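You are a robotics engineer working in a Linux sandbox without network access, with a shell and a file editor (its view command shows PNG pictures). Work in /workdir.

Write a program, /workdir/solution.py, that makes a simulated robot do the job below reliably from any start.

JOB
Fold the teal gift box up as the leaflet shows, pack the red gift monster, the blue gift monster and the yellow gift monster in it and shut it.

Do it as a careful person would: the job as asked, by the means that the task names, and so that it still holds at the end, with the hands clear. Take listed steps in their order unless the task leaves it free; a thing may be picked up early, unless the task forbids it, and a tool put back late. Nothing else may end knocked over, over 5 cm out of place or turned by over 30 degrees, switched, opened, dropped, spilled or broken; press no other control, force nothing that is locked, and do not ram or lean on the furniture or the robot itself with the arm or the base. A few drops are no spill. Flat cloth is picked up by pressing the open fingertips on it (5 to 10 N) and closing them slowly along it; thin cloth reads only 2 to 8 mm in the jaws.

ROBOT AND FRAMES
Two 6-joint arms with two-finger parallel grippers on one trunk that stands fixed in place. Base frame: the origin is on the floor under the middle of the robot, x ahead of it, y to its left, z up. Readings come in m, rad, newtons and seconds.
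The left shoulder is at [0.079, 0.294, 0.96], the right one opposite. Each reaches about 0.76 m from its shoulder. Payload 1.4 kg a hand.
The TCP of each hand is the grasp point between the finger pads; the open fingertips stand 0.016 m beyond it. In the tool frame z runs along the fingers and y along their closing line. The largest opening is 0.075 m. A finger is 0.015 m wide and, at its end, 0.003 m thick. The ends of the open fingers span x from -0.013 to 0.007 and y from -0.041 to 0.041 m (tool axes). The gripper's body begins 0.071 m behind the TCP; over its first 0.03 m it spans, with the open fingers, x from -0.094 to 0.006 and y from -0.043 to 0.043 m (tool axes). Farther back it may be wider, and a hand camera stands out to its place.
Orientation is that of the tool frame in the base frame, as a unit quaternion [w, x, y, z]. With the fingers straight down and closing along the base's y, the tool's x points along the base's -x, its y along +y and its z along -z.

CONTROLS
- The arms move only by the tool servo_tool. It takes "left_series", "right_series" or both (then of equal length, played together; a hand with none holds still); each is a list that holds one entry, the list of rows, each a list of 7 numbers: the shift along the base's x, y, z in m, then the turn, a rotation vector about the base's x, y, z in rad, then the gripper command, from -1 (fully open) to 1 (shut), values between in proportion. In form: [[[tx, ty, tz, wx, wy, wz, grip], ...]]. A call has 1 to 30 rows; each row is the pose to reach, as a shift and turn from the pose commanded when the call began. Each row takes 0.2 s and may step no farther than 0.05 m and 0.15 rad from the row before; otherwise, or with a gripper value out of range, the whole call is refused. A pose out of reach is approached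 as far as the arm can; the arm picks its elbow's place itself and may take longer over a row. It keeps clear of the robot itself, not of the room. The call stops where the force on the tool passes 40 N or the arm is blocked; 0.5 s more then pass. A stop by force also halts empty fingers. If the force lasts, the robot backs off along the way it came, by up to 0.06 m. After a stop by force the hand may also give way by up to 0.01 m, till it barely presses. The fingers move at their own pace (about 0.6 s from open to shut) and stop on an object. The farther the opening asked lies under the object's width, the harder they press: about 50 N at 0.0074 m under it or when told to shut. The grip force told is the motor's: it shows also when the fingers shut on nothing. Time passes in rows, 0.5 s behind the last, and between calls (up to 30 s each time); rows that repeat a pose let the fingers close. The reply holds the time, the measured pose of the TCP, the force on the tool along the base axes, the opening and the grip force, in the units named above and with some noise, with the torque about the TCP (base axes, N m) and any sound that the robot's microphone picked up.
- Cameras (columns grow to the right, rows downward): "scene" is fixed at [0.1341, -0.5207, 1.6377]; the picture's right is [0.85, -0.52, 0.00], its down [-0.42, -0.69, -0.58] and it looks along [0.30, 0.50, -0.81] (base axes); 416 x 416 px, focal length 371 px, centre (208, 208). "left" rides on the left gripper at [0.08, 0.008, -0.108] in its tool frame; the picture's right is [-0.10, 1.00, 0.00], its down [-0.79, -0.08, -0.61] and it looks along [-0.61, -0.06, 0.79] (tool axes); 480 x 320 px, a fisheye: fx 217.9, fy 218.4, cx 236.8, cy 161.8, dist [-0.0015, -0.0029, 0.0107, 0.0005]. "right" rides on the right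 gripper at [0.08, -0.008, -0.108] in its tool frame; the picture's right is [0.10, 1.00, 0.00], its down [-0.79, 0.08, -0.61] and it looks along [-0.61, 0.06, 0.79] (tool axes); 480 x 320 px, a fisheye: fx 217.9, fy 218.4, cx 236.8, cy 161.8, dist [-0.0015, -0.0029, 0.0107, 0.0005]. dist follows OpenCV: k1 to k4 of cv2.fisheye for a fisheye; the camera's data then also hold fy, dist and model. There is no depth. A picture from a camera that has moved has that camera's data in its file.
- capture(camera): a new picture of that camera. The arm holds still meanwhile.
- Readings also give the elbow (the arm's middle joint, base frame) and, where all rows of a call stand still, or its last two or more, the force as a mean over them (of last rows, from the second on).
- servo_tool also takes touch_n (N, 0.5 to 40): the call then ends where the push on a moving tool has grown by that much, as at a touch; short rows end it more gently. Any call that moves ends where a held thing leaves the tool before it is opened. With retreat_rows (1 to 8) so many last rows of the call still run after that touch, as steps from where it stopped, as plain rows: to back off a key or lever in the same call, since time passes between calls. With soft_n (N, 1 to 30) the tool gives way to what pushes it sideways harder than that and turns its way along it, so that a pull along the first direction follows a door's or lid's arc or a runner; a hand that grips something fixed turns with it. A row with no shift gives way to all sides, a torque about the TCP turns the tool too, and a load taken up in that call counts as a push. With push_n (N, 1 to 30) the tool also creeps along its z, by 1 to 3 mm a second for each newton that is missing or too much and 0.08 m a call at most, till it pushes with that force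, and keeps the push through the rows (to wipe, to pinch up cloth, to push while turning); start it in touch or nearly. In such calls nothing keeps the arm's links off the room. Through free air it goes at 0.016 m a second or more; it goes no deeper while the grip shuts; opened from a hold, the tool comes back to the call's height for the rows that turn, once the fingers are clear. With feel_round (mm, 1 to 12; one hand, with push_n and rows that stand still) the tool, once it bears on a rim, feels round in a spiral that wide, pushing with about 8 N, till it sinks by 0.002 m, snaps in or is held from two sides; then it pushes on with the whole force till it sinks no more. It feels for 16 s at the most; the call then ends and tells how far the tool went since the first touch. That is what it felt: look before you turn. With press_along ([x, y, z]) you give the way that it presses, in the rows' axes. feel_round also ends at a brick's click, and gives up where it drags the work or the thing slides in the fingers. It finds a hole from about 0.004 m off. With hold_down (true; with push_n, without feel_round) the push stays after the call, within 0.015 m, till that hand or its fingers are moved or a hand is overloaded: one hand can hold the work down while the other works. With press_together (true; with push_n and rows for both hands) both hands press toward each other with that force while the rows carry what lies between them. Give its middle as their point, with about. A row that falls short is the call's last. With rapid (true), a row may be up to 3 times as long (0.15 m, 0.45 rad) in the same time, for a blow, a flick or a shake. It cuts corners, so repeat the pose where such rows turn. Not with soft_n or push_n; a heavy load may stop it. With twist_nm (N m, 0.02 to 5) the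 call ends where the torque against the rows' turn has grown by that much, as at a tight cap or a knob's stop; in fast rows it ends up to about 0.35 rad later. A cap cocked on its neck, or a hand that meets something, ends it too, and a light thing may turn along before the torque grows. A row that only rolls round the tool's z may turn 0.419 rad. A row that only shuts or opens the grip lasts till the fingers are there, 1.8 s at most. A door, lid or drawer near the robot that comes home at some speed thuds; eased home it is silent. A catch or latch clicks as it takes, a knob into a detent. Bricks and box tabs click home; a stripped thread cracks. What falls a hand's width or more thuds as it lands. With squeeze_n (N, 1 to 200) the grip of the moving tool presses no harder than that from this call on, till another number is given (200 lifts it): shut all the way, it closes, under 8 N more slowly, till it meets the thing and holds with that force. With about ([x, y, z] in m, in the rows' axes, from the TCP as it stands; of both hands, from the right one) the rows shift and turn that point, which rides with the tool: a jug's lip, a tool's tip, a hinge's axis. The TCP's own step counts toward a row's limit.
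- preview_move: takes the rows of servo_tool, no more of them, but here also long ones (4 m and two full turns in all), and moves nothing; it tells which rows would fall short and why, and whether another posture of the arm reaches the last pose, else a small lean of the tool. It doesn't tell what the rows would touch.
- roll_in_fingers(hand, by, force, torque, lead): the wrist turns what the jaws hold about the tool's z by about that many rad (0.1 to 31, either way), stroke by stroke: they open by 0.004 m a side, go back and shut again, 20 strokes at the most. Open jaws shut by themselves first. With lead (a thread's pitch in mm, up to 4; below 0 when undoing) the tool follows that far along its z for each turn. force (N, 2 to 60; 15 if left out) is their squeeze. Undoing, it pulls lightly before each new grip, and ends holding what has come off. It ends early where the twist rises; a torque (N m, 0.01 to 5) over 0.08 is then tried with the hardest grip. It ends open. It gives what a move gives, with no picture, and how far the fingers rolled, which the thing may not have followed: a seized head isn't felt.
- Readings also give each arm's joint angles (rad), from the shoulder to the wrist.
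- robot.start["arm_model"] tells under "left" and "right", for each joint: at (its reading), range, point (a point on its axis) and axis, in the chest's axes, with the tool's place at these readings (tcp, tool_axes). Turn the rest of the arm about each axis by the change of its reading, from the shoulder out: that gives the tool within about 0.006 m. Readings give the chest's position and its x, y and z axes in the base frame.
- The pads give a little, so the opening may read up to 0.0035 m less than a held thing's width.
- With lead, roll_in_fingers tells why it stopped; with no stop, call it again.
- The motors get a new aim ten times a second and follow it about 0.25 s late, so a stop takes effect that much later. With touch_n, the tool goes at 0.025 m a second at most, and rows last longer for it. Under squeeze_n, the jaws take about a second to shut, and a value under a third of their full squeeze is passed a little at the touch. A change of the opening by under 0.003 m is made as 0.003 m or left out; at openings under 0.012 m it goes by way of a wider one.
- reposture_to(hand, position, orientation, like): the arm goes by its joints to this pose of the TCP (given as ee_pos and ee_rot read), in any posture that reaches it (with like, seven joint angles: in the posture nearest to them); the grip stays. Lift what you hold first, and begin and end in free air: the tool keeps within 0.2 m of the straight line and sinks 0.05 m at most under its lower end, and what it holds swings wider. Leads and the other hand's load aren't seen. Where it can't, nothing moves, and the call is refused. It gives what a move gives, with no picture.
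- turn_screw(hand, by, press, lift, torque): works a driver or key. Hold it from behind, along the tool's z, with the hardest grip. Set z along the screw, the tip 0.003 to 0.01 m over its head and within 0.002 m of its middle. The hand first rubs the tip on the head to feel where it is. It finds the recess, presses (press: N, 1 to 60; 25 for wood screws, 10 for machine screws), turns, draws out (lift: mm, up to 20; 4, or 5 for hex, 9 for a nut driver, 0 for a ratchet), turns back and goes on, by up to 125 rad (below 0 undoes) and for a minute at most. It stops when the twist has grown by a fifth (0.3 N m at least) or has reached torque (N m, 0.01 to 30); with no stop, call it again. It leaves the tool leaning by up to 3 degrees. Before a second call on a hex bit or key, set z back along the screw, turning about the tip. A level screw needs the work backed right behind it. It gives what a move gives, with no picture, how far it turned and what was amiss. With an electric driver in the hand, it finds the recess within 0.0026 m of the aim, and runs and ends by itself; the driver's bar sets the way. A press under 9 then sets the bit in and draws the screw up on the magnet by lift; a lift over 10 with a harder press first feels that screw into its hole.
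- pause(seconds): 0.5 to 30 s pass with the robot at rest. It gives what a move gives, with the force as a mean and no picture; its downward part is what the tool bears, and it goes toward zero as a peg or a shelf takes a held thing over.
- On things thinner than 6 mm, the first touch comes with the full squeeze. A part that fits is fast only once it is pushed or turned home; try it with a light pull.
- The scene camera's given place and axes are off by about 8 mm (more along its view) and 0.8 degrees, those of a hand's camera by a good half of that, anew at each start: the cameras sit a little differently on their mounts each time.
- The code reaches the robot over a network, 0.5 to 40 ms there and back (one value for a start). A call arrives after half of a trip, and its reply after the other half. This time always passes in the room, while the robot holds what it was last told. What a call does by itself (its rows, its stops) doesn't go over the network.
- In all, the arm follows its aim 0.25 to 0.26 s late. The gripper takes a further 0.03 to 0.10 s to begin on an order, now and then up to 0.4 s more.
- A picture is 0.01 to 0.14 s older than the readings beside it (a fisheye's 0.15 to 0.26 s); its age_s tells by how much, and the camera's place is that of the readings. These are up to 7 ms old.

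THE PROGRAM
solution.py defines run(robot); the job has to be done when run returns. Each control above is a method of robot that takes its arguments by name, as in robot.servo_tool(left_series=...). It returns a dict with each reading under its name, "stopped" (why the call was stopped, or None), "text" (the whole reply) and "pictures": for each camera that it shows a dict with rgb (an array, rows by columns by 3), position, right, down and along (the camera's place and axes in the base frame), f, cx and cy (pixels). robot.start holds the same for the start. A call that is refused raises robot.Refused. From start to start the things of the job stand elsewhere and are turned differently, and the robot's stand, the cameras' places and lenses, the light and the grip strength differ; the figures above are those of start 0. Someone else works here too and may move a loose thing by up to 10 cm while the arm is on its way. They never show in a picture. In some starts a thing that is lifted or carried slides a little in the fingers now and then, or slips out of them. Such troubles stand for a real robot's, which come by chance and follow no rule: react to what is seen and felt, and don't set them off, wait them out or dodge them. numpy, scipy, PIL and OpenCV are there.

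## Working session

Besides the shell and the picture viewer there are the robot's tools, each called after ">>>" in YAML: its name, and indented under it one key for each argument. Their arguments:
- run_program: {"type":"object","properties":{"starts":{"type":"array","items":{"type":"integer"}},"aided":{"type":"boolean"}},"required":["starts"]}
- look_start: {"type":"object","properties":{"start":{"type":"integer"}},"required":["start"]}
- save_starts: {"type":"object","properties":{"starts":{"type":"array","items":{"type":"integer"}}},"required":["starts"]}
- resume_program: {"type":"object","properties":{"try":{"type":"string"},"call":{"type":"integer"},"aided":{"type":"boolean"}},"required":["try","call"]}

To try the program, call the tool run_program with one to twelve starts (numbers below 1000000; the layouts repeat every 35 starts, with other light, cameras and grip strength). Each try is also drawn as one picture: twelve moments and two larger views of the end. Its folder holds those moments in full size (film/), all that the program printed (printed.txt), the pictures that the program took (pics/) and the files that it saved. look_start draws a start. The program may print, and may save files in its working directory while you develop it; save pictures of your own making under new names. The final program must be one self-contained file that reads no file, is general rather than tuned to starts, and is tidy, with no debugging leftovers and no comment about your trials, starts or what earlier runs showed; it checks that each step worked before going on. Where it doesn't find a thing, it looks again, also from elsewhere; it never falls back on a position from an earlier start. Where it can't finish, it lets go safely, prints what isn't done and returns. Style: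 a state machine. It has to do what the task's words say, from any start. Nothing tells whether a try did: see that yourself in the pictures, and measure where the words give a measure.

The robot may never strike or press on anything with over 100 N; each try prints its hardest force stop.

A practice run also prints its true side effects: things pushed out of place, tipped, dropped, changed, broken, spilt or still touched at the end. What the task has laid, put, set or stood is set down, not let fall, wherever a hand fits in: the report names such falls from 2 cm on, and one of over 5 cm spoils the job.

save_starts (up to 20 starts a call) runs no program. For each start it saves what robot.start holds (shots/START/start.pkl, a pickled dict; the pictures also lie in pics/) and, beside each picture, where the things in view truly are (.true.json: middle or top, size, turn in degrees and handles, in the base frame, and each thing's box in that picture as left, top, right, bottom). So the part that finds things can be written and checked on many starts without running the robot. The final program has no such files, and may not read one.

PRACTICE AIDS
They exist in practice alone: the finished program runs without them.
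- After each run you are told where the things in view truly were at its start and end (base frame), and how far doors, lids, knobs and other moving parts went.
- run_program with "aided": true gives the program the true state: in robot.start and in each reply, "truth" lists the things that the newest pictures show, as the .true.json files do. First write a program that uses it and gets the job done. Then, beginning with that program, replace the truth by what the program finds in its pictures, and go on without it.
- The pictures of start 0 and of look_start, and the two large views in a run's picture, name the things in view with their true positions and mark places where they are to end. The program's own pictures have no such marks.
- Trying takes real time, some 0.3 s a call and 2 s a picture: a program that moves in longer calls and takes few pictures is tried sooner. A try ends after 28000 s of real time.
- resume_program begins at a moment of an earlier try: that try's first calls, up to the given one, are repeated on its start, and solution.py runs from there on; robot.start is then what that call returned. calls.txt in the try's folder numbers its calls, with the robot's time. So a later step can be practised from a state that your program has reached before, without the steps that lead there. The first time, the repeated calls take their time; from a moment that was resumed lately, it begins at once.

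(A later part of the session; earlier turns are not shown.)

>>> run_program:
  starts: [146,163,164,167,170,173,174,177,179,150,155,160]
  aided: false

```text
start 146: the program ran to its end; ended at 736 s after 470 calls; force stops 0; side effects: none; picture: runs/106_start146/film.png
truly, at the start (base frame, m): teal gift box middle [0.508, 0.072, 0.741], turned -35.0 degrees; gift monster middle [0.544, -0.208, 0.76], turned 69.0 degrees; teal gift box inside top [0.509, 0.073, 0.743], turned -35.0 degrees; gift monster middle [0.468, -0.18, 0.759], turned 69.0 degrees; gift monster middle [0.393, -0.152, 0.76], turned 69.0 degrees; teal gift box left front ear middle [0.357, 0.054, 0.741], turned to -0.0 degrees (shut 90.0, open 0.0); gift tray middle [0.469, -0.18, 0.745], turned 69.0 degrees; teal gift box inner wall middle [0.42, -0.055, 0.741], turned to -0.0 degrees (shut 90.0, open 0.0); teal gift box left side middle [0.414, 0.136, 0.741], turned to 0.0 degrees (shut 90.0, open 0.0); teal gift box wall top middle [0.436, -0.033, 0.741], turned to -0.0 degrees (shut 90.0, open 0.0); teal gift box front wall middle [0.452, -0.01, 0.741], turned to -0.0 degrees (shut 90.0, open 0.0); teal gift box right front ear middle [0.544, -0.075, 0.741], turned to -0.0 degrees (shut 90.0, open 0.0); teal gift box left back ear middle [0.47, 0.217, 0.741], turned to 0.0 degrees (shut 90.0, open 0.0); teal gift box back wall middle [0.564, 0.153, 0.741], turned to -0.0 degrees (shut 90.0, open 0.0); teal gift box right side middle [0.601, 0.007, 0.741], turned to 0.0 degrees (shut 90.0, open 0.0); teal gift box left lid wing middle [0.534, 0.291, 0.741], turned to 0.0 degrees (shut 90.0, open 0.0)
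truly, at the end (base frame, m): teal gift box wall top middle [0.386, -0.006, 0.791], turned to 83.6 degrees (shut 90.0, open 0.0); teal gift box front wall middle [0.386, -0.009, 0.766], turned to 89.5 degrees (shut 90.0, open 0.0); teal gift box inner wall middle [0.387, -0.002, 0.767], turned to 95.5 degrees (shut 90.0, open 0.0); teal gift box lid flap middle [0.388, 0.002, 0.768], turned to 86.2 degrees (shut 90.0, open 0.0); teal gift box back wall middle [0.415, 0.137, 0.766], turned to 87.5 degrees (shut 90.0, open 0.0); teal gift box lid middle [0.402, 0.071, 0.789], turned to 93.5 degrees (shut 90.0, open 0.0); teal gift box left lid wing middle [0.32, 0.084, 0.771], turned to 94.4 degrees (shut 90.0, open 0.0); teal gift box left side middle [0.314, 0.081, 0.766], turned to 91.3 degrees (shut 90.0, open 0.0); gift tray middle [0.469, -0.18, 0.745], turned 69.0 degrees; teal gift box right side middle [0.488, 0.046, 0.766], turned to 90.1 degrees (shut 90.0, open 0.0)
truly, parts that move: teal gift box left front ear turns from 90 (shut) to 0 (open) degrees: -0 at the start, -78.9 to 172 on the way, 89.6 at the end; teal gift box inner wall turns from 90 (shut) to 0 (open) degrees: -0 at the start, -0 to 110.7 on the way, 95.5 at the end; teal gift box left side turns from 90 (shut) to 0 (open) degrees: 0 at the start, -2.8 to 161.3 on the way, 91.3 at the end; teal gift box wall top turns from 90 (shut) to 0 (open) degrees: -0 at the start, -0 to 98 on the way, 83.6 at the end; teal gift box front wall turns from 90 (shut) to 0 (open) degrees: -0 at the start, -0 to 90.7 on the way, 89.5 at the end; teal gift box right front ear turns from 90 (shut) to 0 (open) degrees: -0 at the start, -73.8 to 172 on the way, 89.6 at the end; teal gift box left back ear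 turns from 90 (shut) to 0 (open) degrees: 0 at the start, -78.8 to 172.1 on the way, 89.5 at the end; teal gift box back wall turns from 90 (shut) to 0 (open) degrees: -0 at the start, -2.2 to 90.5 on the way, 87.5 at the end

start 163: the program ran to its end; ended at 689 s after 441 calls; force stops 0; side effects: none; picture: runs/106_start163/film.png
truly, at the start (base frame, m): teal gift box middle [0.439, 0.131, 0.741], turned 6.0 degrees; gift monster middle [0.392, -0.147, 0.76], turned -88.0 degrees; teal gift box inside top [0.439, 0.132, 0.743], turned 6.0 degrees; gift monster middle [0.473, -0.145, 0.759], turned -88.0 degrees; gift monster middle [0.553, -0.143, 0.76], turned -88.0 degrees; teal gift box left side middle [0.326, 0.118, 0.741], turned to 0.0 degrees (shut 90.0, open 0.0); teal gift box left front ear middle [0.337, 0.019, 0.741], turned to -0.0 degrees (shut 90.0, open 0.0); teal gift box left back ear middle [0.315, 0.215, 0.741], turned to 0.0 degrees (shut 90.0, open 0.0); teal gift box front wall middle [0.45, 0.032, 0.741], turned to -0.0 degrees (shut 90.0, open 0.0); teal gift box back wall middle [0.428, 0.229, 0.741], turned to -0.0 degrees (shut 90.0, open 0.0); teal gift box wall top middle [0.453, 0.005, 0.741], turned to -0.0 degrees (shut 90.0, open 0.0); teal gift box inner wall middle [0.456, -0.023, 0.741], turned to -0.0 degrees (shut 90.0, open 0.0); teal gift box left lid wing middle [0.314, 0.313, 0.741], turned to 0.0 degrees (shut 90.0, open 0.0); teal gift box lid middle [0.417, 0.322, 0.741], turned to 0.0 degrees (shut 90.0, open 0.0); teal gift box right side middle [0.552, 0.143, 0.741], turned to 0.0 degrees (shut 90.0, open 0.0); teal gift box right front ear middle [0.563, 0.044, 0.741], turned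 to -0.0 degrees (shut 90.0, open 0.0)
truly, at the end (base frame, m): teal gift box wall top middle [0.43, -0.018, 0.791], turned to 86.3 degrees (shut 90.0, open 0.0); teal gift box front wall middle [0.43, -0.021, 0.766], turned to 89.4 degrees (shut 90.0, open 0.0); teal gift box inner wall middle [0.43, -0.014, 0.767], turned to 92.8 degrees (shut 90.0, open 0.0); teal gift box back wall middle [0.433, 0.128, 0.766], turned to 87.6 degrees (shut 90.0, open 0.0); teal gift box lid middle [0.432, 0.06, 0.787], turned to 95.1 degrees (shut 90.0, open 0.0); teal gift box left side middle [0.343, 0.055, 0.766], turned to 89.7 degrees (shut 90.0, open 0.0); teal gift box left lid wing middle [0.349, 0.06, 0.769], turned to 94.5 degrees (shut 90.0, open 0.0); gift tray middle [0.472, -0.145, 0.745], turned -88.0 degrees; teal gift box right side middle [0.52, 0.051, 0.766], turned to 90.8 degrees (shut 90.0, open 0.0)
truly, parts that move: teal gift box left side turns from 90 (shut) to 0 (open) degrees: 0 at the start, -2.8 to 161.3 on the way, 89.7 at the end; teal gift box left front ear turns from 90 (shut) to 0 (open) degrees: -0 at the start, -78.8 to 172 on the way, 89.6 at the end; teal gift box left back ear turns from 90 (shut) to 0 (open) degrees: 0 at the start, -78.9 to 172.1 on the way, 89.9 at the end; teal gift box front wall turns from 90 (shut) to 0 (open) degrees: -0 at the start, -0 to 90.6 on the way, 89.4 at the end; teal gift box back wall turns from 90 (shut) to 0 (open) degrees: -0 at the start, -1.9 to 90.5 on the way, 87.6 at the end; teal gift box wall top turns from 90 (shut) to 0 (open) degrees: -0 at the start, -0 to 98.1 on the way, 86.3 at the end; teal gift box inner wall turns from 90 (shut) to 0 (open) degrees: -0 at the start, -0 to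 110.1 on the way, 92.8 at the end; teal gift box left lid wing turns from 90 (shut) to 0 (open) degrees: 0 at the start, 0 to 172 on the way, 94.5 at the end

start 164: the program ran to its end; ended at 781 s after 480 calls; force stops 0; side effects: none; picture: runs/106_start164/film.png
truly, at the start (base frame, m): teal gift box middle [0.328, 0.09, 0.741], turned 17.0 degrees; gift monster middle [0.379, -0.163, 0.76], turned -146.0 degrees; teal gift box inside top [0.327, 0.091, 0.743], turned 17.0 degrees; gift monster middle [0.424, -0.23, 0.759], turned -146.0 degrees; gift monster middle [0.469, -0.296, 0.76], turned -146.0 degrees; teal gift box left side middle [0.219, 0.056, 0.741], turned to 0.0 degrees (shut 90.0, open 0.0); teal gift box left front ear middle [0.249, -0.039, 0.741], turned to -0.0 degrees (shut 90.0, open 0.0); teal gift box front wall middle [0.357, -0.005, 0.741], turned to -0.0 degrees (shut 90.0, open 0.0); teal gift box wall top middle [0.365, -0.031, 0.741], turned to -0.0 degrees (shut 90.0, open 0.0); teal gift box inner wall middle [0.374, -0.057, 0.741], turned to -0.0 degrees (shut 90.0, open 0.0); teal gift box left back ear middle [0.19, 0.15, 0.741], turned to 0.0 degrees (shut 90.0, open 0.0); teal gift box back wall middle [0.298, 0.184, 0.741], turned to -0.0 degrees (shut 90.0, open 0.0); teal gift box right side middle [0.436, 0.124, 0.741], turned to -0.0 degrees (shut 90.0, open 0.0); gift tray middle [0.423, -0.229, 0.745], turned -146.0 degrees; teal gift box right front ear middle [0.466, 0.028, 0.741], turned to -0.0 degrees (shut 90.0, open 0.0); teal gift box right back ear middle [0.407, 0.217, 0.741], turned to 0.0 degrees (shut 90.0, open 0.0)
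truly, at the end (base frame, m): teal gift box wall top middle [0.417, -0.037, 0.791], turned to 85.7 degrees (shut 90.0, open 0.0); teal gift box front wall middle [0.416, -0.041, 0.766], turned to 89.4 degrees (shut 90.0, open 0.0); teal gift box inner wall middle [0.417, -0.034, 0.767], turned to 93.5 degrees (shut 90.0, open 0.0); teal gift box back wall middle [0.422, 0.109, 0.766], turned to 87.6 degrees (shut 90.0, open 0.0); teal gift box lid middle [0.42, 0.041, 0.787], turned to 95.1 degrees (shut 90.0, open 0.0); teal gift box left side middle [0.331, 0.037, 0.766], turned to 90.5 degrees (shut 90.0, open 0.0); teal gift box left lid wing middle [0.336, 0.042, 0.768], turned to 94.2 degrees (shut 90.0, open 0.0); gift tray middle [0.423, -0.229, 0.745], turned -146.0 degrees; teal gift box right side middle [0.508, 0.03, 0.766], turned to 90.5 degrees (shut 90.0, open 0.0)
truly, parts that move: teal gift box left side turns from 90 (shut) to 0 (open) degrees: 0 at the start, -2.2 to 161 on the way, 90.5 at the end; teal gift box left front ear turns from 90 (shut) to 0 (open) degrees: -0 at the start, -78.6 to 172 on the way, 89.6 at the end; teal gift box front wall turns from 90 (shut) to 0 (open) degrees: -0 at the start, -0 to 90.7 on the way, 89.4 at the end; teal gift box wall top turns from 90 (shut) to 0 (open) degrees: -0 at the start, -0 to 98.2 on the way, 85.7 at the end; teal gift box inner wall turns from 90 (shut) to 0 (open) degrees: -0 at the start, -0 to 107.1 on the way, 93.5 at the end; teal gift box left back ear turns from 90 (shut) to 0 (open) degrees: 0 at the start, -78.5 to 172.1 on the way, 89.5 at the end; teal gift box back wall turns from 90 (shut) to 0 (open) degrees: -0 at the start, -1.9 to 90.5 on the way, 87.6 at the end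; teal gift box right side turns from 90 (shut) to 0 (open) degrees: -0 at the start, -0.1 to 160.4 on the way, 90.5 at the end

start 167: the program ran to its end; ended at 760 s after 469 calls; force stops 0; side effects: none; picture: runs/106_start167/film.png
truly, at the start (base frame, m): teal gift box middle [0.522, 0.279, 0.741], turned -31.0 degrees; gift monster middle [0.555, -0.149, 0.76], turned 65.0 degrees; teal gift box inside top [0.523, 0.281, 0.743], turned -31.0 degrees; gift monster middle [0.481, -0.115, 0.759], turned 65.0 degrees; gift monster middle [0.408, -0.082, 0.76], turned 65.0 degrees; teal gift box left front ear middle [0.373, 0.251, 0.741], turned to -0.0 degrees (shut 90.0, open 0.0); teal gift box inner wall middle [0.443, 0.147, 0.741], turned to -0.0 degrees (shut 90.0, open 0.0); teal gift box wall top middle [0.457, 0.17, 0.741], turned to -0.0 degrees (shut 90.0, open 0.0); teal gift box front wall middle [0.472, 0.194, 0.741], turned to -0.0 degrees (shut 90.0, open 0.0); teal gift box left side middle [0.424, 0.337, 0.741], turned to 0.0 degrees (shut 90.0, open 0.0); teal gift box right front ear middle [0.569, 0.135, 0.741], turned to -0.0 degrees (shut 90.0, open 0.0); teal gift box left back ear middle [0.474, 0.422, 0.741], turned to 0.0 degrees (shut 90.0, open 0.0); teal gift box right side middle [0.62, 0.221, 0.741], turned to 0.0 degrees (shut 90.0, open 0.0); teal gift box back wall middle [0.572, 0.364, 0.741], turned to -0.0 degrees (shut 90.0, open 0.0); teal gift box right back ear middle [0.67, 0.306, 0.741], turned to 0.0 degrees (shut 90.0, open 0.0); gift tray middle [0.482, -0.116, 0.745], turned 65.0 degrees
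truly, at the end (base frame, m): teal gift box wall top middle [0.417, 0.015, 0.791], turned to 84.0 degrees (shut 90.0, open 0.0); teal gift box front wall middle [0.417, 0.012, 0.766], turned to 89.5 degrees (shut 90.0, open 0.0); teal gift box inner wall middle [0.418, 0.019, 0.767], turned to 95.2 degrees (shut 90.0, open 0.0); teal gift box back wall middle [0.441, 0.159, 0.766], turned to 87.6 degrees (shut 90.0, open 0.0); teal gift box lid middle [0.43, 0.092, 0.787], turned to 95.1 degrees (shut 90.0, open 0.0); teal gift box left lid wing middle [0.348, 0.103, 0.768], turned to 94.1 degrees (shut 90.0, open 0.0); teal gift box left side middle [0.342, 0.099, 0.766], turned to 91.5 degrees (shut 90.0, open 0.0); gift tray middle [0.482, -0.115, 0.745], turned 65.0 degrees; teal gift box right side middle [0.517, 0.071, 0.766], turned to 90.0 degrees (shut 90.0, open 0.0)
truly, parts that move: teal gift box left front ear turns from 90 (shut) to 0 (open) degrees: -0 at the start, -78.9 to 172 on the way, 89.6 at the end; teal gift box inner wall turns from 90 (shut) to 0 (open) degrees: -0 at the start, -0 to 109.7 on the way, 95.2 at the end; teal gift box wall top turns from 90 (shut) to 0 (open) degrees: -0 at the start, -0 to 97.3 on the way, 84 at the end; teal gift box front wall turns from 90 (shut) to 0 (open) degrees: -0 at the start, -0 to 90.6 on the way, 89.5 at the end; teal gift box left side turns from 90 (shut) to 0 (open) degrees: 0 at the start, -2.8 to 161.3 on the way, 91.5 at the end; teal gift box right front ear turns from 90 (shut) to 0 (open) degrees: -0 at the start, -77.6 to 172 on the way, 89.6 at the end; teal gift box left back ear turns from 90 (shut) to 0 (open) degrees: 0 at the start, -78.9 to 172 on the way, 89.5 at the end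; teal gift box right side turns from 90 (shut) to 0 (open) degrees: 0 at the start, -0.1 to 160.6 on the way, 90 at the end

start 170: the program ran to its end; ended at 718 s after 455 calls; force stops 0; side effects: none; picture: runs/106_start170/film.png
truly, at the start (base frame, m): teal gift box middle [0.369, 0.121, 0.741], turned -128.0 degrees; gift monster middle [0.582, -0.205, 0.76], turned 93.0 degrees; teal gift box inside top [0.37, 0.12, 0.743], turned -128.0 degrees; gift monster middle [0.501, -0.21, 0.759], turned 93.0 degrees; gift monster middle [0.421, -0.215, 0.76], turned 93.0 degrees; gift tray middle [0.502, -0.21, 0.745], turned 93.0 degrees; teal gift box front wall middle [0.291, 0.182, 0.741], turned to -0.0 degrees (shut 90.0, open 0.0); teal gift box right side middle [0.299, 0.032, 0.741], turned to 0.0 degrees (shut 90.0, open 0.0); teal gift box right front ear middle [0.22, 0.093, 0.741], turned to -0.0 degrees (shut 90.0, open 0.0); teal gift box wall top middle [0.269, 0.199, 0.741], turned to -0.0 degrees (shut 90.0, open 0.0); teal gift box right lid wing middle [0.46, -0.08, 0.741], turned to 0.0 degrees (shut 90.0, open 0.0); teal gift box right back ear middle [0.377, -0.028, 0.741], turned to 0.0 degrees (shut 90.0, open 0.0); teal gift box inner wall middle [0.247, 0.216, 0.741], turned to -0.0 degrees (shut 90.0, open 0.0); teal gift box back wall middle [0.447, 0.061, 0.741], turned to -0.0 degrees (shut 90.0, open 0.0); teal gift box left side middle [0.438, 0.211, 0.741], turned to 0.0 degrees (shut 90.0, open 0.0); teal gift box left front ear middle [0.359, 0.272, 0.741], turned to -0.0 degrees (shut 90.0, open 0.0)
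truly, at the end (base frame, m): teal gift box wall top middle [0.393, -0.003, 0.791], turned to 82.3 degrees (shut 90.0, open 0.0); teal gift box front wall middle [0.393, -0.006, 0.766], turned to 89.5 degrees (shut 90.0, open 0.0); teal gift box inner wall middle [0.394, 0.001, 0.767], turned to 96.8 degrees (shut 90.0, open 0.0); teal gift box back wall middle [0.41, 0.142, 0.766], turned to 87.6 degrees (shut 90.0, open 0.0); teal gift box lid middle [0.403, 0.074, 0.787], turned to 95.1 degrees (shut 90.0, open 0.0); teal gift box left lid wing middle [0.32, 0.082, 0.769], turned to 94.4 degrees (shut 90.0, open 0.0); teal gift box left side middle [0.314, 0.078, 0.766], turned to 90.8 degrees (shut 90.0, open 0.0); teal gift box right side middle [0.49, 0.057, 0.766], turned to 90.5 degrees (shut 90.0, open 0.0); gift tray middle [0.502, -0.21, 0.745], turned 93.0 degrees
truly, parts that move: teal gift box front wall turns from 90 (shut) to 0 (open) degrees: -0 at the start, -0 to 90.7 on the way, 89.5 at the end; teal gift box right side turns from 90 (shut) to 0 (open) degrees: 0 at the start, -0.1 to 159 on the way, 90.5 at the end; teal gift box right front ear turns from 90 (shut) to 0 (open) degrees: -0 at the start, -71.9 to 172 on the way, 89.6 at the end; teal gift box wall top turns from 90 (shut) to 0 (open) degrees: -0 at the start, -0.1 to 98.3 on the way, 82.3 at the end; teal gift box right lid wing turns from 90 (shut) to 0 (open) degrees: 0 at the start, 0 to 172 on the way, 93.9 at the end; teal gift box right back ear turns from 90 (shut) to 0 (open) degrees: 0 at the start, -71.9 to 172 on the way, 89.5 at the end; teal gift box inner wall turns from 90 (shut) to 0 (open) degrees: -0 at the start, -0 to 111 on the way, 96.8 at the end; teal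 gift box back wall turns from 90 (shut) to 0 (open) degrees: -0 at the start, -1.8 to 90.6 on the way, 87.6 at the end
The step 'pack blue' was broken off: the blue monster is not in the hand

start 173: the program ran to its end; ended at 792 s after 506 calls; force stops 1, the hardest at 40 N; side effects: none; picture: runs/106_start173/film.png
truly, at the start (base frame, m): teal gift box middle [0.534, 0.1, 0.741], turned -169.0 degrees; gift monster middle [0.342, -0.112, 0.76], turned -165.0 degrees; teal gift box inside top [0.534, 0.099, 0.743], turned -169.0 degrees; gift monster middle [0.363, -0.19, 0.759], turned -165.0 degrees; gift monster middle [0.385, -0.267, 0.76], turned -165.0 degrees; gift tray middle [0.363, -0.189, 0.745], turned -165.0 degrees; teal gift box right side middle [0.422, 0.079, 0.741], turned to 0.0 degrees (shut 90.0, open 0.0); teal gift box right lid wing middle [0.47, -0.111, 0.741], turned to 0.0 degrees (shut 90.0, open 0.0); teal gift box right front ear middle [0.403, 0.177, 0.741], turned to -0.0 degrees (shut 90.0, open 0.0); teal gift box right back ear middle [0.441, -0.018, 0.741], turned to 0.0 degrees (shut 90.0, open 0.0); teal gift box lid flap middle [0.587, -0.176, 0.741], turned to 0.0 degrees (shut 90.0, open 0.0); teal gift box lid middle [0.57, -0.088, 0.741], turned to 0.0 degrees (shut 90.0, open 0.0); teal gift box front wall middle [0.515, 0.197, 0.741], turned to -0.0 degrees (shut 90.0, open 0.0); teal gift box back wall middle [0.553, 0.003, 0.741], turned to -0.0 degrees (shut 90.0, open 0.0); teal gift box wall top middle [0.51, 0.225, 0.741], turned to -0.0 degrees (shut 90.0, open 0.0); teal gift box inner wall middle [0.504, 0.252, 0.741], turned to -0.0 degrees (shut 90.0, open 0.0)
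truly, at the end (base frame, m): teal gift box wall top middle [0.404, -0.008, 0.791], turned to 85.2 degrees (shut 90.0, open 0.0); teal gift box front wall middle [0.404, -0.011, 0.766], turned to 89.4 degrees (shut 90.0, open 0.0); teal gift box inner wall middle [0.404, -0.004, 0.767], turned to 93.9 degrees (shut 90.0, open 0.0); teal gift box back wall middle [0.418, 0.137, 0.766], turned to 87.6 degrees (shut 90.0, open 0.0); teal gift box lid middle [0.411, 0.07, 0.788], turned to 94.8 degrees (shut 90.0, open 0.0); teal gift box left lid wing middle [0.328, 0.075, 0.769], turned to 94.1 degrees (shut 90.0, open 0.0); gift tray middle [0.363, -0.189, 0.745], turned -165.0 degrees; teal gift box left side middle [0.322, 0.071, 0.766], turned to 90.6 degrees (shut 90.0, open 0.0); teal gift box right side middle [0.499, 0.054, 0.766], turned to 90.8 degrees (shut 90.0, open 0.0)
truly, parts that move: teal gift box right side turns from 90 (shut) to 0 (open) degrees: 0 at the start, -0.1 to 159.8 on the way, 90.8 at the end; teal gift box right lid wing turns from 90 (shut) to 0 (open) degrees: 0 at the start, 0 to 172 on the way, 94 at the end; teal gift box right front ear turns from 90 (shut) to 0 (open) degrees: -0 at the start, -74.7 to 172 on the way, 89.6 at the end; teal gift box right back ear turns from 90 (shut) to 0 (open) degrees: 0 at the start, -74.7 to 172.1 on the way, 89.5 at the end; teal gift box lid flap turns from 90 (shut) to 0 (open) degrees: 0 at the start, 0 to 122.8 on the way, 84.9 at the end; teal gift box lid turns from 90 (shut) to 0 (open) degrees: 0 at the start, -0.8 to 95.1 on the way, 94.8 at the end; teal gift box front wall turns from 90 (shut) to 0 (open) degrees: -0 at the start, -0 to 90.9 on the way, 89.4 at the end; teal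 gift box back wall turns from 90 (shut) to 0 (open) degrees: -0 at the start, -1.9 to 90.5 on the way, 87.6 at the end
The step 'push' was broken off: the move was cut short (stopped in row 12 (right hand): the arm was blocked (hand on something outside); the commanded pose is now the measured one)
The step 'push' was broken off: the move was cut short (stopped in row 12 (right hand): the arm was blocked (hand on something outside); the commanded pose is now the measured one)
The step 'push' was broken off: the move was cut short (stopped in row 12 (right hand): the force on the tool passed its limit at 40 N (the readings are from after the stop); the commanded pose is now the measured one)

start 174: the program ran to its end; ended at 678 s after 428 calls; force stops 0; side effects: none; picture: runs/106_start174/film.png
truly, at the start (base frame, m): teal gift box middle [0.359, 0.175, 0.741], turned -38.0 degrees; gift monster middle [0.562, -0.183, 0.76], turned 110.0 degrees; teal gift box inside top [0.36, 0.177, 0.743], turned -38.0 degrees; gift monster middle [0.486, -0.21, 0.759], turned 110.0 degrees; gift monster middle [0.411, -0.238, 0.76], turned 110.0 degrees; teal gift box front wall middle [0.298, 0.098, 0.741], turned to -0.0 degrees (shut 90.0, open 0.0); teal gift box wall top middle [0.281, 0.076, 0.741], turned to -0.0 degrees (shut 90.0, open 0.0); teal gift box inner wall middle [0.264, 0.054, 0.741], turned to -0.0 degrees (shut 90.0, open 0.0); teal gift box left front ear middle [0.208, 0.167, 0.741], turned to -0.0 degrees (shut 90.0, open 0.0); teal gift box left side middle [0.27, 0.245, 0.741], turned to 0.0 degrees (shut 90.0, open 0.0); teal gift box right front ear middle [0.386, 0.026, 0.741], turned to -0.0 degrees (shut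 90.0, open 0.0); gift tray middle [0.487, -0.21, 0.745], turned 110.0 degrees; teal gift box right side middle [0.448, 0.105, 0.741], turned to 0.0 degrees (shut 90.0, open 0.0); teal gift box back wall middle [0.42, 0.253, 0.741], turned to -0.0 degrees (shut 90.0, open 0.0); teal gift box left back ear middle [0.331, 0.323, 0.741], turned to 0.0 degrees (shut 90.0, open 0.0); teal gift box right back ear middle [0.509, 0.182, 0.741], turned to 0.0 degrees (shut 90.0, open 0.0)
truly, at the end (base frame, m): teal gift box wall top middle [0.413, -0.015, 0.791], turned to 85.0 degrees (shut 90.0, open 0.0); teal gift box front wall middle [0.413, -0.019, 0.766], turned to 89.4 degrees (shut 90.0, open 0.0); teal gift box inner wall middle [0.413, -0.012, 0.767], turned to 94.1 degrees (shut 90.0, open 0.0); teal gift box back wall middle [0.426, 0.13, 0.766], turned to 87.6 degrees (shut 90.0, open 0.0); teal gift box lid middle [0.42, 0.062, 0.787], turned to 95.1 degrees (shut 90.0, open 0.0); teal gift box left lid wing middle [0.337, 0.068, 0.769], turned to 94.1 degrees (shut 90.0, open 0.0); teal gift box left side middle [0.331, 0.063, 0.766], turned to 90.4 degrees (shut 90.0, open 0.0); teal gift box right side middle [0.508, 0.048, 0.766], turned to 90.5 degrees (shut 90.0, open 0.0); gift tray middle [0.487, -0.21, 0.745], turned 110.0 degrees
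truly, parts that move: teal gift box front wall turns from 90 (shut) to 0 (open) degrees: -0 at the start, -0 to 90.6 on the way, 89.4 at the end; teal gift box wall top turns from 90 (shut) to 0 (open) degrees: -0 at the start, -0 to 98.2 on the way, 85 at the end; teal gift box inner wall turns from 90 (shut) to 0 (open) degrees: -0 at the start, -0 to 109.4 on the way, 94.1 at the end; teal gift box left front ear turns from 90 (shut) to 0 (open) degrees: -0 at the start, -78.9 to 172 on the way, 89.6 at the end; teal gift box left side turns from 90 (shut) to 0 (open) degrees: 0 at the start, -1 to 161.1 on the way, 90.4 at the end; teal gift box right front ear turns from 90 (shut) to 0 (open) degrees: -0 at the start, -77.3 to 172 on the way, 89.6 at the end; teal gift box right side turns from 90 (shut) to 0 (open) degrees: 0 at the start, -0.1 to 160.5 on the way, 90.5 at the end; teal gift box back wall turns from 90 (shut) to 0 (open) degrees: -0 at the start, -1.9 to 90.5 on the way, 87.6 at the end

start 177: the program ran to its end; ended at 771 s after 472 calls; force stops 0; side effects: none; picture: runs/106_start177/film.png
truly, at the start (base frame, m): teal gift box middle [0.359, 0.087, 0.741], turned 20.0 degrees; gift monster middle [0.224, -0.223, 0.76], turned -69.0 degrees; teal gift box inside top [0.358, 0.089, 0.743], turned 20.0 degrees; gift monster middle [0.3, -0.194, 0.759], turned -69.0 degrees; gift monster middle [0.374, -0.164, 0.76], turned -69.0 degrees; teal gift box left side middle [0.252, 0.047, 0.741], turned to 0.0 degrees (shut 90.0, open 0.0); teal gift box left back ear middle [0.218, 0.139, 0.741], turned to 0.0 degrees (shut 90.0, open 0.0); teal gift box left front ear middle [0.287, -0.046, 0.741], turned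 to -0.0 degrees (shut 90.0, open 0.0); teal gift box back wall middle [0.324, 0.18, 0.741], turned to -0.0 degrees (shut 90.0, open 0.0); gift tray middle [0.299, -0.194, 0.745], turned -69.0 degrees; teal gift box front wall middle [0.393, -0.006, 0.741], turned to -0.0 degrees (shut 90.0, open 0.0); teal gift box wall top middle [0.403, -0.032, 0.741], turned to -0.0 degrees (shut 90.0, open 0.0); teal gift box inner wall middle [0.413, -0.057, 0.741], turned to -0.0 degrees (shut 90.0, open 0.0); teal gift box left lid wing middle [0.194, 0.234, 0.741], turned to 0.0 degrees (shut 90.0, open 0.0); teal gift box right side middle [0.465, 0.127, 0.741], turned to 0.0 degrees (shut 90.0, open 0.0); teal gift box lid middle [0.291, 0.267, 0.741], turned to 0.0 degrees (shut 90.0, open 0.0)
truly, at the end (base frame, m): teal gift box wall top middle [0.414, -0.026, 0.791], turned to 83.8 degrees (shut 90.0, open 0.0); teal gift box front wall middle [0.414, -0.029, 0.766], turned to 89.4 degrees (shut 90.0, open 0.0); teal gift box back wall middle [0.416, 0.12, 0.766], turned to 87.6 degrees (shut 90.0, open 0.0); teal gift box inner wall middle [0.414, -0.022, 0.767], turned to 95.4 degrees (shut 90.0, open 0.0); teal gift box lid middle [0.415, 0.052, 0.787], turned to 95.1 degrees (shut 90.0, open 0.0); teal gift box left side middle [0.326, 0.047, 0.766], turned to 90.5 degrees (shut 90.0, open 0.0); teal gift box left lid wing middle [0.332, 0.052, 0.769], turned to 93.8 degrees (shut 90.0, open 0.0); gift tray middle [0.299, -0.194, 0.745], turned -69.0 degrees; teal gift box right side middle [0.504, 0.044, 0.766], turned to 90.0 degrees (shut 90.0, open 0.0); gift box leaflet middle [0.809, 0.081, 0.873], turned -94.0 degrees
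truly, parts that move: teal gift box left side turns from 90 (shut) to 0 (open) degrees: 0 at the start, -2.9 to 161.4 on the way, 90.5 at the end; teal gift box left back ear turns from 90 (shut) to 0 (open) degrees: 0 at the start, -78.8 to 172.1 on the way, 89.5 at the end; teal gift box left front ear turns from 90 (shut) to 0 (open) degrees: -0 at the start, -78.9 to 172 on the way, 89.6 at the end; teal gift box back wall turns from 90 (shut) to 0 (open) degrees: -0 at the start, -1.8 to 90.5 on the way, 87.6 at the end; teal gift box front wall turns from 90 (shut) to 0 (open) degrees: -0 at the start, -0 to 90.6 on the way, 89.4 at the end; teal gift box wall top turns from 90 (shut) to 0 (open) degrees: -0 at the start, -0.1 to 97.6 on the way, 83.8 at the end; teal gift box inner wall turns from 90 (shut) to 0 (open) degrees: -0 at the start, -0 to 110.1 on the way, 95.4 at the end; teal gift box left lid wing turns from 90 (shut) to 0 (open) degrees: 0 at the start, 0 to 172 on the way, 93.8 at the end

start 179: the program ran to its end; ended at 755 s after 465 calls; force stops 0; side effects: none; picture: runs/106_start179/film.png
truly, at the start (base frame, m): teal gift box middle [0.492, 0.143, 0.741], turned 66.0 degrees; gift monster middle [0.477, -0.219, 0.76], turned 57.0 degrees; teal gift box inside top [0.49, 0.144, 0.743], turned 66.0 degrees; gift monster middle [0.409, -0.175, 0.759], turned 57.0 degrees; gift monster middle [0.342, -0.132, 0.76], turned 57.0 degrees; teal gift box back wall middle [0.402, 0.184, 0.741], turned to -0.0 degrees (shut 90.0, open 0.0); gift tray middle [0.41, -0.175, 0.745], turned 57.0 degrees; teal gift box lid middle [0.317, 0.222, 0.741], turned to 0.0 degrees (shut 90.0, open 0.0); teal gift box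 left back ear middle [0.356, 0.08, 0.741], turned to 0.0 degrees (shut 90.0, open 0.0); teal gift box left lid wing middle [0.271, 0.13, 0.741], turned to 0.0 degrees (shut 90.0, open 0.0); teal gift box right lid wing middle [0.356, 0.318, 0.741], turned to 0.0 degrees (shut 90.0, open 0.0); teal gift box right back ear middle [0.449, 0.287, 0.741], turned to 0.0 degrees (shut 90.0, open 0.0); teal gift box lid flap middle [0.236, 0.259, 0.741], turned to 0.0 degrees (shut 90.0, open 0.0); teal gift box left side middle [0.445, 0.04, 0.741], turned to 0.0 degrees (shut 90.0, open 0.0); teal gift box right side middle [0.539, 0.247, 0.741], turned to 0.0 degrees (shut 90.0, open 0.0); teal gift box front wall middle [0.582, 0.102, 0.741], turned to -0.0 degrees (shut 90.0, open 0.0)
truly, at the end (base frame, m): teal gift box wall top middle [0.401, -0.004, 0.791], turned to 83.5 degrees (shut 90.0, open 0.0); teal gift box front wall middle [0.401, -0.008, 0.766], turned to 89.5 degrees (shut 90.0, open 0.0); teal gift box inner wall middle [0.402, -0.001, 0.767], turned to 95.7 degrees (shut 90.0, open 0.0); teal gift box back wall middle [0.417, 0.141, 0.766], turned to 87.6 degrees (shut 90.0, open 0.0); teal gift box lid middle [0.41, 0.073, 0.788], turned to 94.6 degrees (shut 90.0, open 0.0); teal gift box left lid wing middle [0.327, 0.08, 0.769], turned to 94.2 degrees (shut 90.0, open 0.0); teal gift box left side middle [0.32, 0.076, 0.766], turned to 89.9 degrees (shut 90.0, open 0.0); gift tray middle [0.41, -0.175, 0.745], turned 57.0 degrees; teal gift box right side middle [0.497, 0.056, 0.766], turned to 90.3 degrees (shut 90.0, open 0.0)
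truly, parts that move: teal gift box back wall turns from 90 (shut) to 0 (open) degrees: -0 at the start, -1.9 to 90.6 on the way, 87.6 at the end; teal gift box lid turns from 90 (shut) to 0 (open) degrees: 0 at the start, -1 to 94.6 on the way, 94.6 at the end; teal gift box left back ear turns from 90 (shut) to 0 (open) degrees: 0 at the start, -78.9 to 172.1 on the way, 89.4 at the end; teal gift box left lid wing turns from 90 (shut) to 0 (open) degrees: 0 at the start, 0 to 172 on the way, 94.2 at the end; teal gift box right lid wing turns from 90 (shut) to 0 (open) degrees: 0 at the start, 0 to 172 on the way, 93.8 at the end; teal gift box right back ear turns from 90 (shut) to 0 (open) degrees: 0 at the start, -75.8 to 172.1 on the way, 89.5 at the end; teal gift box lid flap turns from 90 (shut) to 0 (open) degrees: 0 at the start, 0 to 119.2 on the way, 85 at the end; teal gift box left side turns from 90 (shut) to 0 (open) degrees: 0 at the start, -2.8 to 161.2 on the way, 89.9 at the end

start 150: the program ran to its end; ended at 678 s after 428 calls; force stops 0; side effects: none; picture: runs/106_start150/film.png
truly, at the start (base frame, m): teal gift box middle [0.414, 0.123, 0.741], turned -71.0 degrees; gift monster middle [0.399, -0.228, 0.76], turned -77.0 degrees; teal gift box inside top [0.415, 0.123, 0.743], turned -71.0 degrees; gift monster middle [0.479, -0.21, 0.759], turned -77.0 degrees; gift monster middle [0.556, -0.192, 0.76], turned -77.0 degrees; teal gift box inner wall middle [0.268, 0.072, 0.741], turned to 0.0 degrees (shut 90.0, open 0.0); teal gift box wall top middle [0.294, 0.081, 0.741], turned to -0.0 degrees (shut 90.0, open 0.0); teal gift box front wall middle [0.32, 0.09, 0.741], turned to -0.0 degrees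 (shut 90.0, open 0.0); teal gift box left front ear middle [0.282, 0.197, 0.741], turned to -0.0 degrees (shut 90.0, open 0.0); teal gift box right front ear middle [0.357, -0.017, 0.741], turned to -0.0 degrees (shut 90.0, open 0.0); teal gift box left side middle [0.376, 0.23, 0.741], turned to 0.0 degrees (shut 90.0, open 0.0); teal gift box right side middle [0.451, 0.015, 0.741], turned to 0.0 degrees (shut 90.0, open 0.0); teal gift box back wall middle [0.507, 0.155, 0.741], turned to -0.0 degrees (shut 90.0, open 0.0); teal gift box left back ear middle [0.469, 0.262, 0.741], turned to 0.0 degrees (shut 90.0, open 0.0); teal gift box right back ear middle [0.544, 0.048, 0.741], turned to 0.0 degrees (shut 90.0, open 0.0); teal gift box lid middle [0.595, 0.186, 0.741], turned to 0.0 degrees (shut 90.0, open 0.0)
truly, at the end (base frame, m): teal gift box wall top middle [0.393, -0.005, 0.791], turned to 84.6 degrees (shut 90.0, open 0.0); teal gift box front wall middle [0.393, -0.008, 0.766], turned to 89.4 degrees (shut 90.0, open 0.0); teal gift box inner wall middle [0.394, -0.001, 0.767], turned to 94.5 degrees (shut 90.0, open 0.0); teal gift box back wall middle [0.42, 0.139, 0.766], turned to 87.6 degrees (shut 90.0, open 0.0); teal gift box lid middle [0.408, 0.072, 0.787], turned to 95.0 degrees (shut 90.0, open 0.0); teal gift box left lid wing middle [0.326, 0.085, 0.769], turned to 94.1 degrees (shut 90.0, open 0.0); teal gift box left side middle [0.32, 0.081, 0.766], turned to 91.5 degrees (shut 90.0, open 0.0); teal gift box right side middle [0.494, 0.049, 0.766], turned to 90.9 degrees (shut 90.0, open 0.0); gift tray middle [0.478, -0.21, 0.745], turned -77.0 degrees
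truly, parts that move: teal gift box inner wall turns from 90 (shut) to 0 (open) degrees: 0 at the start, 0 to 110.2 on the way, 94.5 at the end; teal gift box wall top turns from 90 (shut) to 0 (open) degrees: -0 at the start, -0.1 to 98.4 on the way, 84.6 at the end; teal gift box front wall turns from 90 (shut) to 0 (open) degrees: -0 at the start, -0 to 90.7 on the way, 89.4 at the end; teal gift box left front ear turns from 90 (shut) to 0 (open) degrees: -0 at the start, -78.9 to 172 on the way, 89.6 at the end; teal gift box right front ear turns from 90 (shut) to 0 (open) degrees: -0 at the start, -75 to 172 on the way, 89.6 at the end; teal gift box left side turns from 90 (shut) to 0 (open) degrees: 0 at the start, -2.9 to 161.4 on the way, 91.5 at the end; teal gift box right side turns from 90 (shut) to 0 (open) degrees: 0 at the start, -0.1 to 159.8 on the way, 90.9 at the end; teal gift box back wall turns from 90 (shut) to 0 (open) degrees: -0 at the start, -1.8 to 90.5 on the way, 87.6 at the end

start 155: the program ran to its end; ended at 731 s after 448 calls; force stops 0; side effects: none; picture: runs/106_start155/film.png
truly, at the start (base frame, m): teal gift box middle [0.329, 0.015, 0.741], turned -14.0 degrees; gift monster middle [0.328, -0.256, 0.76], turned -69.0 degrees; teal gift box inside top [0.329, 0.016, 0.743], turned -14.0 degrees; gift monster middle [0.403, -0.227, 0.759], turned -69.0 degrees; gift monster middle [0.478, -0.198, 0.76], turned -69.0 degrees; teal gift box left side middle [0.218, 0.042, 0.741], turned to -0.0 degrees (shut 90.0, open 0.0); teal gift box back wall middle [0.352, 0.11, 0.741], turned to -0.0 degrees (shut 90.0, open 0.0); teal gift box left back ear middle [0.242, 0.137, 0.741], turned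 to 0.0 degrees (shut 90.0, open 0.0); teal gift box front wall middle [0.305, -0.081, 0.741], turned to -0.0 degrees (shut 90.0, open 0.0); teal gift box left front ear middle [0.194, -0.055, 0.741], turned to -0.0 degrees (shut 90.0, open 0.0); teal gift box wall top middle [0.298, -0.108, 0.741], turned to -0.0 degrees (shut 90.0, open 0.0); teal gift box right side middle [0.439, -0.013, 0.741], turned to 0.0 degrees (shut 90.0, open 0.0); teal gift box inner wall middle [0.291, -0.135, 0.741], turned to -0.0 degrees (shut 90.0, open 0.0); teal gift box right back ear middle [0.462, 0.083, 0.741], turned to 0.0 degrees (shut 90.0, open 0.0); teal gift box right front ear middle [0.415, -0.11, 0.741], turned to -0.0 degrees (shut 90.0, open 0.0); teal gift box lid middle [0.375, 0.201, 0.741], turned to 0.0 degrees (shut 90.0, open 0.0)
truly, at the end (base frame, m): teal gift box wall top middle [0.412, -0.038, 0.791], turned to 85.2 degrees (shut 90.0, open 0.0); teal gift box back wall middle [0.419, 0.108, 0.766], turned to 87.6 degrees (shut 90.0, open 0.0); teal gift box front wall middle [0.412, -0.042, 0.766], turned to 89.4 degrees (shut 90.0, open 0.0); teal gift box inner wall middle [0.412, -0.035, 0.767], turned to 94.0 degrees (shut 90.0, open 0.0); teal gift box lid flap middle [0.412, -0.03, 0.764], turned to 84.7 degrees (shut 90.0, open 0.0); teal gift box lid middle [0.416, 0.04, 0.787], turned to 95.0 degrees (shut 90.0, open 0.0); teal gift box left side middle [0.327, 0.037, 0.766], turned to 90.5 degrees (shut 90.0, open 0.0); teal gift box left lid wing middle [0.332, 0.041, 0.769], turned to 93.9 degrees (shut 90.0, open 0.0); gift tray middle [0.403, -0.227, 0.745], turned -69.0 degrees; teal gift box right side middle [0.504, 0.029, 0.766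], turned to 90.6 degrees (shut 90.0, open 0.0)
truly, parts that move: teal gift box left side turns from 90 (shut) to 0 (open) degrees: -0 at the start, -2.8 to 160.9 on the way, 90.5 at the end; teal gift box back wall turns from 90 (shut) to 0 (open) degrees: -0 at the start, -1.8 to 90.5 on the way, 87.6 at the end; teal gift box left back ear turns from 90 (shut) to 0 (open) degrees: 0 at the start, -78.2 to 172.1 on the way, 89.5 at the end; teal gift box front wall turns from 90 (shut) to 0 (open) degrees: -0 at the start, -0 to 90.9 on the way, 89.4 at the end; teal gift box left front ear turns from 90 (shut) to 0 (open) degrees: -0 at the start, -78.3 to 172 on the way, 89.6 at the end; teal gift box wall top turns from 90 (shut) to 0 (open) degrees: -0 at the start, -0 to 98.6 on the way, 85.2 at the end; teal gift box right side turns from 90 (shut) to 0 (open) degrees: 0 at the start, -0.1 to 160.8 on the way, 90.6 at the end; teal gift box inner wall turns from 90 (shut) to 0 (open) degrees: -0 at the start, -0 to 110.2 on the way, 94 at the end

start 160: the program ran to its end; ended at 775 s after 499 calls; force stops 1, the hardest at 40 N; side effects: none; picture: runs/106_start160/film.png
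truly, at the start (base frame, m): teal gift box middle [0.46, 0.11, 0.741], turned -117.0 degrees; gift monster middle [0.466, -0.161, 0.76], turned -110.0 degrees; teal gift box inside top [0.461, 0.109, 0.743], turned -117.0 degrees; gift monster middle [0.542, -0.19, 0.759], turned -110.0 degrees; gift monster middle [0.617, -0.217, 0.76], turned -110.0 degrees; teal gift box wall top middle [0.347, 0.167, 0.741], turned to -0.0 degrees (shut 90.0, open 0.0); teal gift box inner wall middle [0.322, 0.18, 0.741], turned to 0.0 degrees (shut 90.0, open 0.0); teal gift box right front ear middle [0.319, 0.054, 0.741], turned to -0.0 degrees (shut 90.0, open 0.0); teal gift box front wall middle [0.372, 0.155, 0.741], turned to -0.0 degrees (shut 90.0, open 0.0); teal gift box right side middle [0.409, 0.009, 0.741], turned to 0.0 degrees (shut 90.0, open 0.0); teal gift box left front ear middle [0.422, 0.257, 0.741], turned to -0.0 degrees (shut 90.0, open 0.0); teal gift box left side middle [0.511, 0.212, 0.741], turned to 0.0 degrees (shut 90.0, open 0.0); gift tray middle [0.541, -0.189, 0.745], turned -110.0 degrees; teal gift box right back ear middle [0.496, -0.035, 0.741], turned to 0.0 degrees (shut 90.0, open 0.0); teal gift box back wall middle [0.548, 0.066, 0.741], turned to -0.0 degrees (shut 90.0, open 0.0); teal gift box left back ear middle [0.599, 0.167, 0.741], turned to 0.0 degrees (shut 90.0, open 0.0)
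truly, at the end (base frame, m): teal gift box wall top middle [0.403, -0.016, 0.791], turned to 86.0 degrees (shut 90.0, open 0.0); teal gift box front wall middle [0.403, -0.019, 0.766], turned to 89.4 degrees (shut 90.0, open 0.0); teal gift box inner wall middle [0.404, -0.012, 0.767], turned to 93.2 degrees (shut 90.0, open 0.0); teal gift box back wall middle [0.427, 0.128, 0.766], turned to 87.6 degrees (shut 90.0, open 0.0); teal gift box lid middle [0.416, 0.061, 0.787], turned to 95.0 degrees (shut 90.0, open 0.0); teal gift box left lid wing middle [0.333, 0.073, 0.769], turned to 94.0 degrees (shut 90.0, open 0.0); teal gift box left side middle [0.328, 0.069, 0.766], turned to 91.4 degrees (shut 90.0, open 0.0); teal gift box right side middle [0.502, 0.039, 0.766], turned to 90.7 degrees (shut 90.0, open 0.0); gift tray middle [0.541, -0.189, 0.745], turned -110.0 degrees
truly, parts that move: teal gift box wall top turns from 90 (shut) to 0 (open) degrees: -0 at the start, -0.1 to 98.5 on the way, 86 at the end; teal gift box inner wall turns from 90 (shut) to 0 (open) degrees: 0 at the start, 0 to 110.2 on the way, 93.2 at the end; teal gift box right front ear turns from 90 (shut) to 0 (open) degrees: -0 at the start, -78.3 to 172 on the way, 89.6 at the end; teal gift box front wall turns from 90 (shut) to 0 (open) degrees: -0 at the start, -0 to 90.6 on the way, 89.4 at the end; teal gift box right side turns from 90 (shut) to 0 (open) degrees: 0 at the start, -0.1 to 160.9 on the way, 90.7 at the end; teal gift box left front ear turns from 90 (shut) to 0 (open) degrees: -0 at the start, -78.8 to 172 on the way, 89.6 at the end; teal gift box left side turns from 90 (shut) to 0 (open) degrees: 0 at the start, -0.7 to 161 on the way, 91.4 at the end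; teal gift box right back ear turns from 90 (shut) to 0 (open) degrees: 0 at the start, -78.2 to 172 on the way, 89.5 at the end
The step 'press_side right' was broken off: the move was cut short (stopped in row 2 (left hand): the force on the tool passed its limit at 40 N (the readings are from after the stop); the commanded pose is now the measured one)
```

View /workdir/runs/106_start170/film.png

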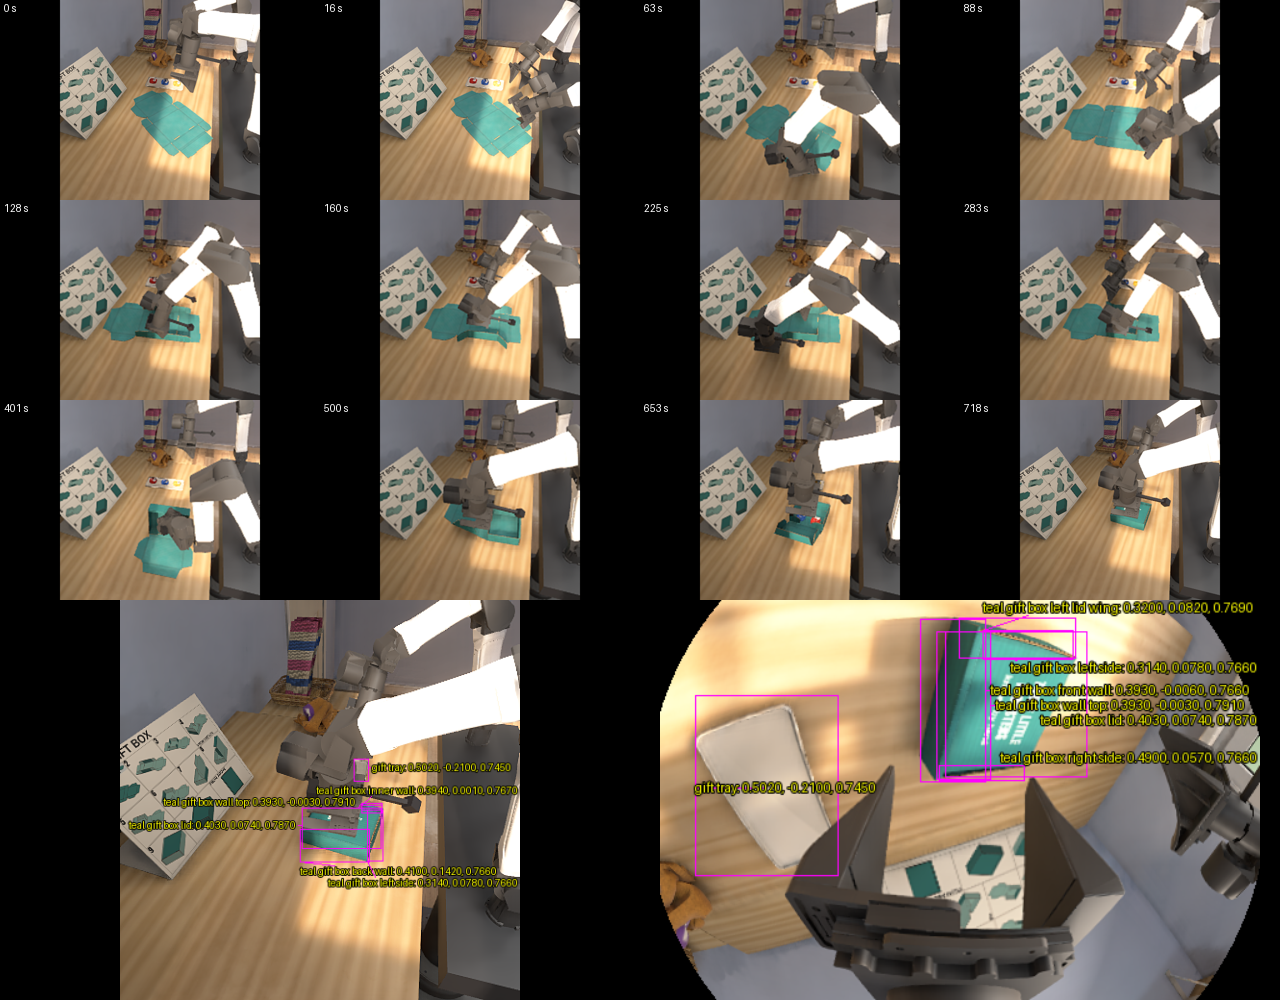

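```bash
cd /workdir; for d in runs/106_*; do echo "== $d"; cat $d/printed.txt; ls $d; ls $d/film | tr '\n' ' '; ls $d/pics | wc -l; done 2>&1 | head -120
```

```text
== runs/106_start146
calls.txt
film
film.png
pics
printed.txt
solution.py
00_0s.png 01_34s.png 02_59s.png 03_98s.png 04_140s.png 05_174s.png 06_244s.png 07_305s.png 08_420s.png 09_577s.png 10_642s.png 11_736s.png 264
== runs/106_start150
calls.txt
film
film.png
pics
printed.txt
solution.py
00_0s.png 01_27s.png 02_55s.png 03_91s.png 04_131s.png 05_165s.png 06_229s.png 07_287s.png 08_400s.png 09_551s.png 10_612s.png 11_678s.png 244
== runs/106_start155
calls.txt
film
film.png
pics
printed.txt
solution.py
00_0s.png 01_17s.png 02_85s.png 03_110s.png 04_139s.png 05_175s.png 06_246s.png 07_304s.png 08_380s.png 09_470s.png 10_651s.png 11_731s.png 256
== runs/106_start160
The step 'press_side right' was broken off: the move was cut short (stopped in row 2 (left hand): the force on the tool passed its limit at 40 N (the readings are from after the stop); the commanded pose is now the measured one)
calls.txt
film
film.png
pics
printed.txt
solution.py
00_0s.png 01_26s.png 02_68s.png 03_91s.png 04_128s.png 05_184s.png 06_256s.png 07_356s.png 08_496s.png 09_582s.png 10_683s.png 11_775s.png 282
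== runs/106_start163
calls.txt
film
film.png
pics
printed.txt
solution.py
00_0s.png 01_18s.png 02_66s.png 03_96s.png 04_123s.png 05_173s.png 06_217s.png 07_302s.png 08_373s.png 09_464s.png 10_644s.png 11_689s.png 246
== runs/106_start164
calls.txt
film
film.png
pics
printed.txt
solution.py
00_0s.png 01_18s.png 02_66s.png 03_92s.png 04_143s.png 05_179s.png 06_253s.png 07_313s.png 08_436s.png 09_543s.png 10_710s.png 11_781s.png 274
== runs/106_start167
calls.txt
film
film.png
pics
printed.txt
solution.py
00_0s.png 01_27s.png 02_62s.png 03_101s.png 04_142s.png 05_176s.png 06_247s.png 07_307s.png 08_424s.png 09_601s.png 10_667s.png 11_760s.png 264
== runs/106_start170
The step 'pack blue' was broken off: the blue monster is not in the hand
calls.txt
film
film.png
pics
printed.txt
solution.py
00_0s.png 01_16s.png 02_63s.png 03_88s.png 04_128s.png 05_160s.png 06_225s.png 07_283s.png 08_401s.png 09_500s.png 10_653s.png 11_718s.png 258
== runs/106_start173
The step 'push' was broken off: the move was cut short (stopped in row 12 (right hand): the arm was blocked (hand on something outside); the commanded pose is now the measured one)
The step 'push' was broken off: the move was cut short (stopped in row 12 (right hand): the arm was blocked (hand on something outside); the commanded pose is now the measured one)
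The step 'push' was broken off: the move was cut short (stopped in row 12 (right hand): the force on the tool passed its limit at 40 N (the readings are from after the stop); the commanded pose is now the measured one)
calls.txt
film
film.png
pics
printed.txt
solution.py
00_0s.png 01_26s.png 02_58s.png 03_96s.png 04_138s.png 05_190s.png 06_238s.png 07_338s.png 08_467s.png 09_607s.png 10_677s.png 11_792s.png 280
== runs/106_start174
calls.txt
film
film.png
pics
printed.txt
solution.py
00_0s.png 01_16s.png 02_63s.png 03_88s.png 04_126s.png 05_160s.png 06_225s.png 07_280s.png 08_394s.png 09_486s.png 10_634s.png 11_678s.png 244
== runs/106_start177
calls.txt
film
film.png
pics
printed.txt
solution.py
00_0s.png 01_17s.png 02_76s.png 03_116s.png 04_152s.png 05_191s.png 06_241s.png 07_300s.png 08_371s.png 09_521s.png 10_647s.png 11_771s.png 268
== runs/106_start179
calls.txt
film
film.png
pics
printed.txt
solution.py
00_0s.png 01_27s.png 02_64s.png 03_101s.png 04_131s.png 05_185s.png 06_231s.png 07_323s.png 08_401s.png 09_559s.png 10_660s.png 11_755s.png 262
```

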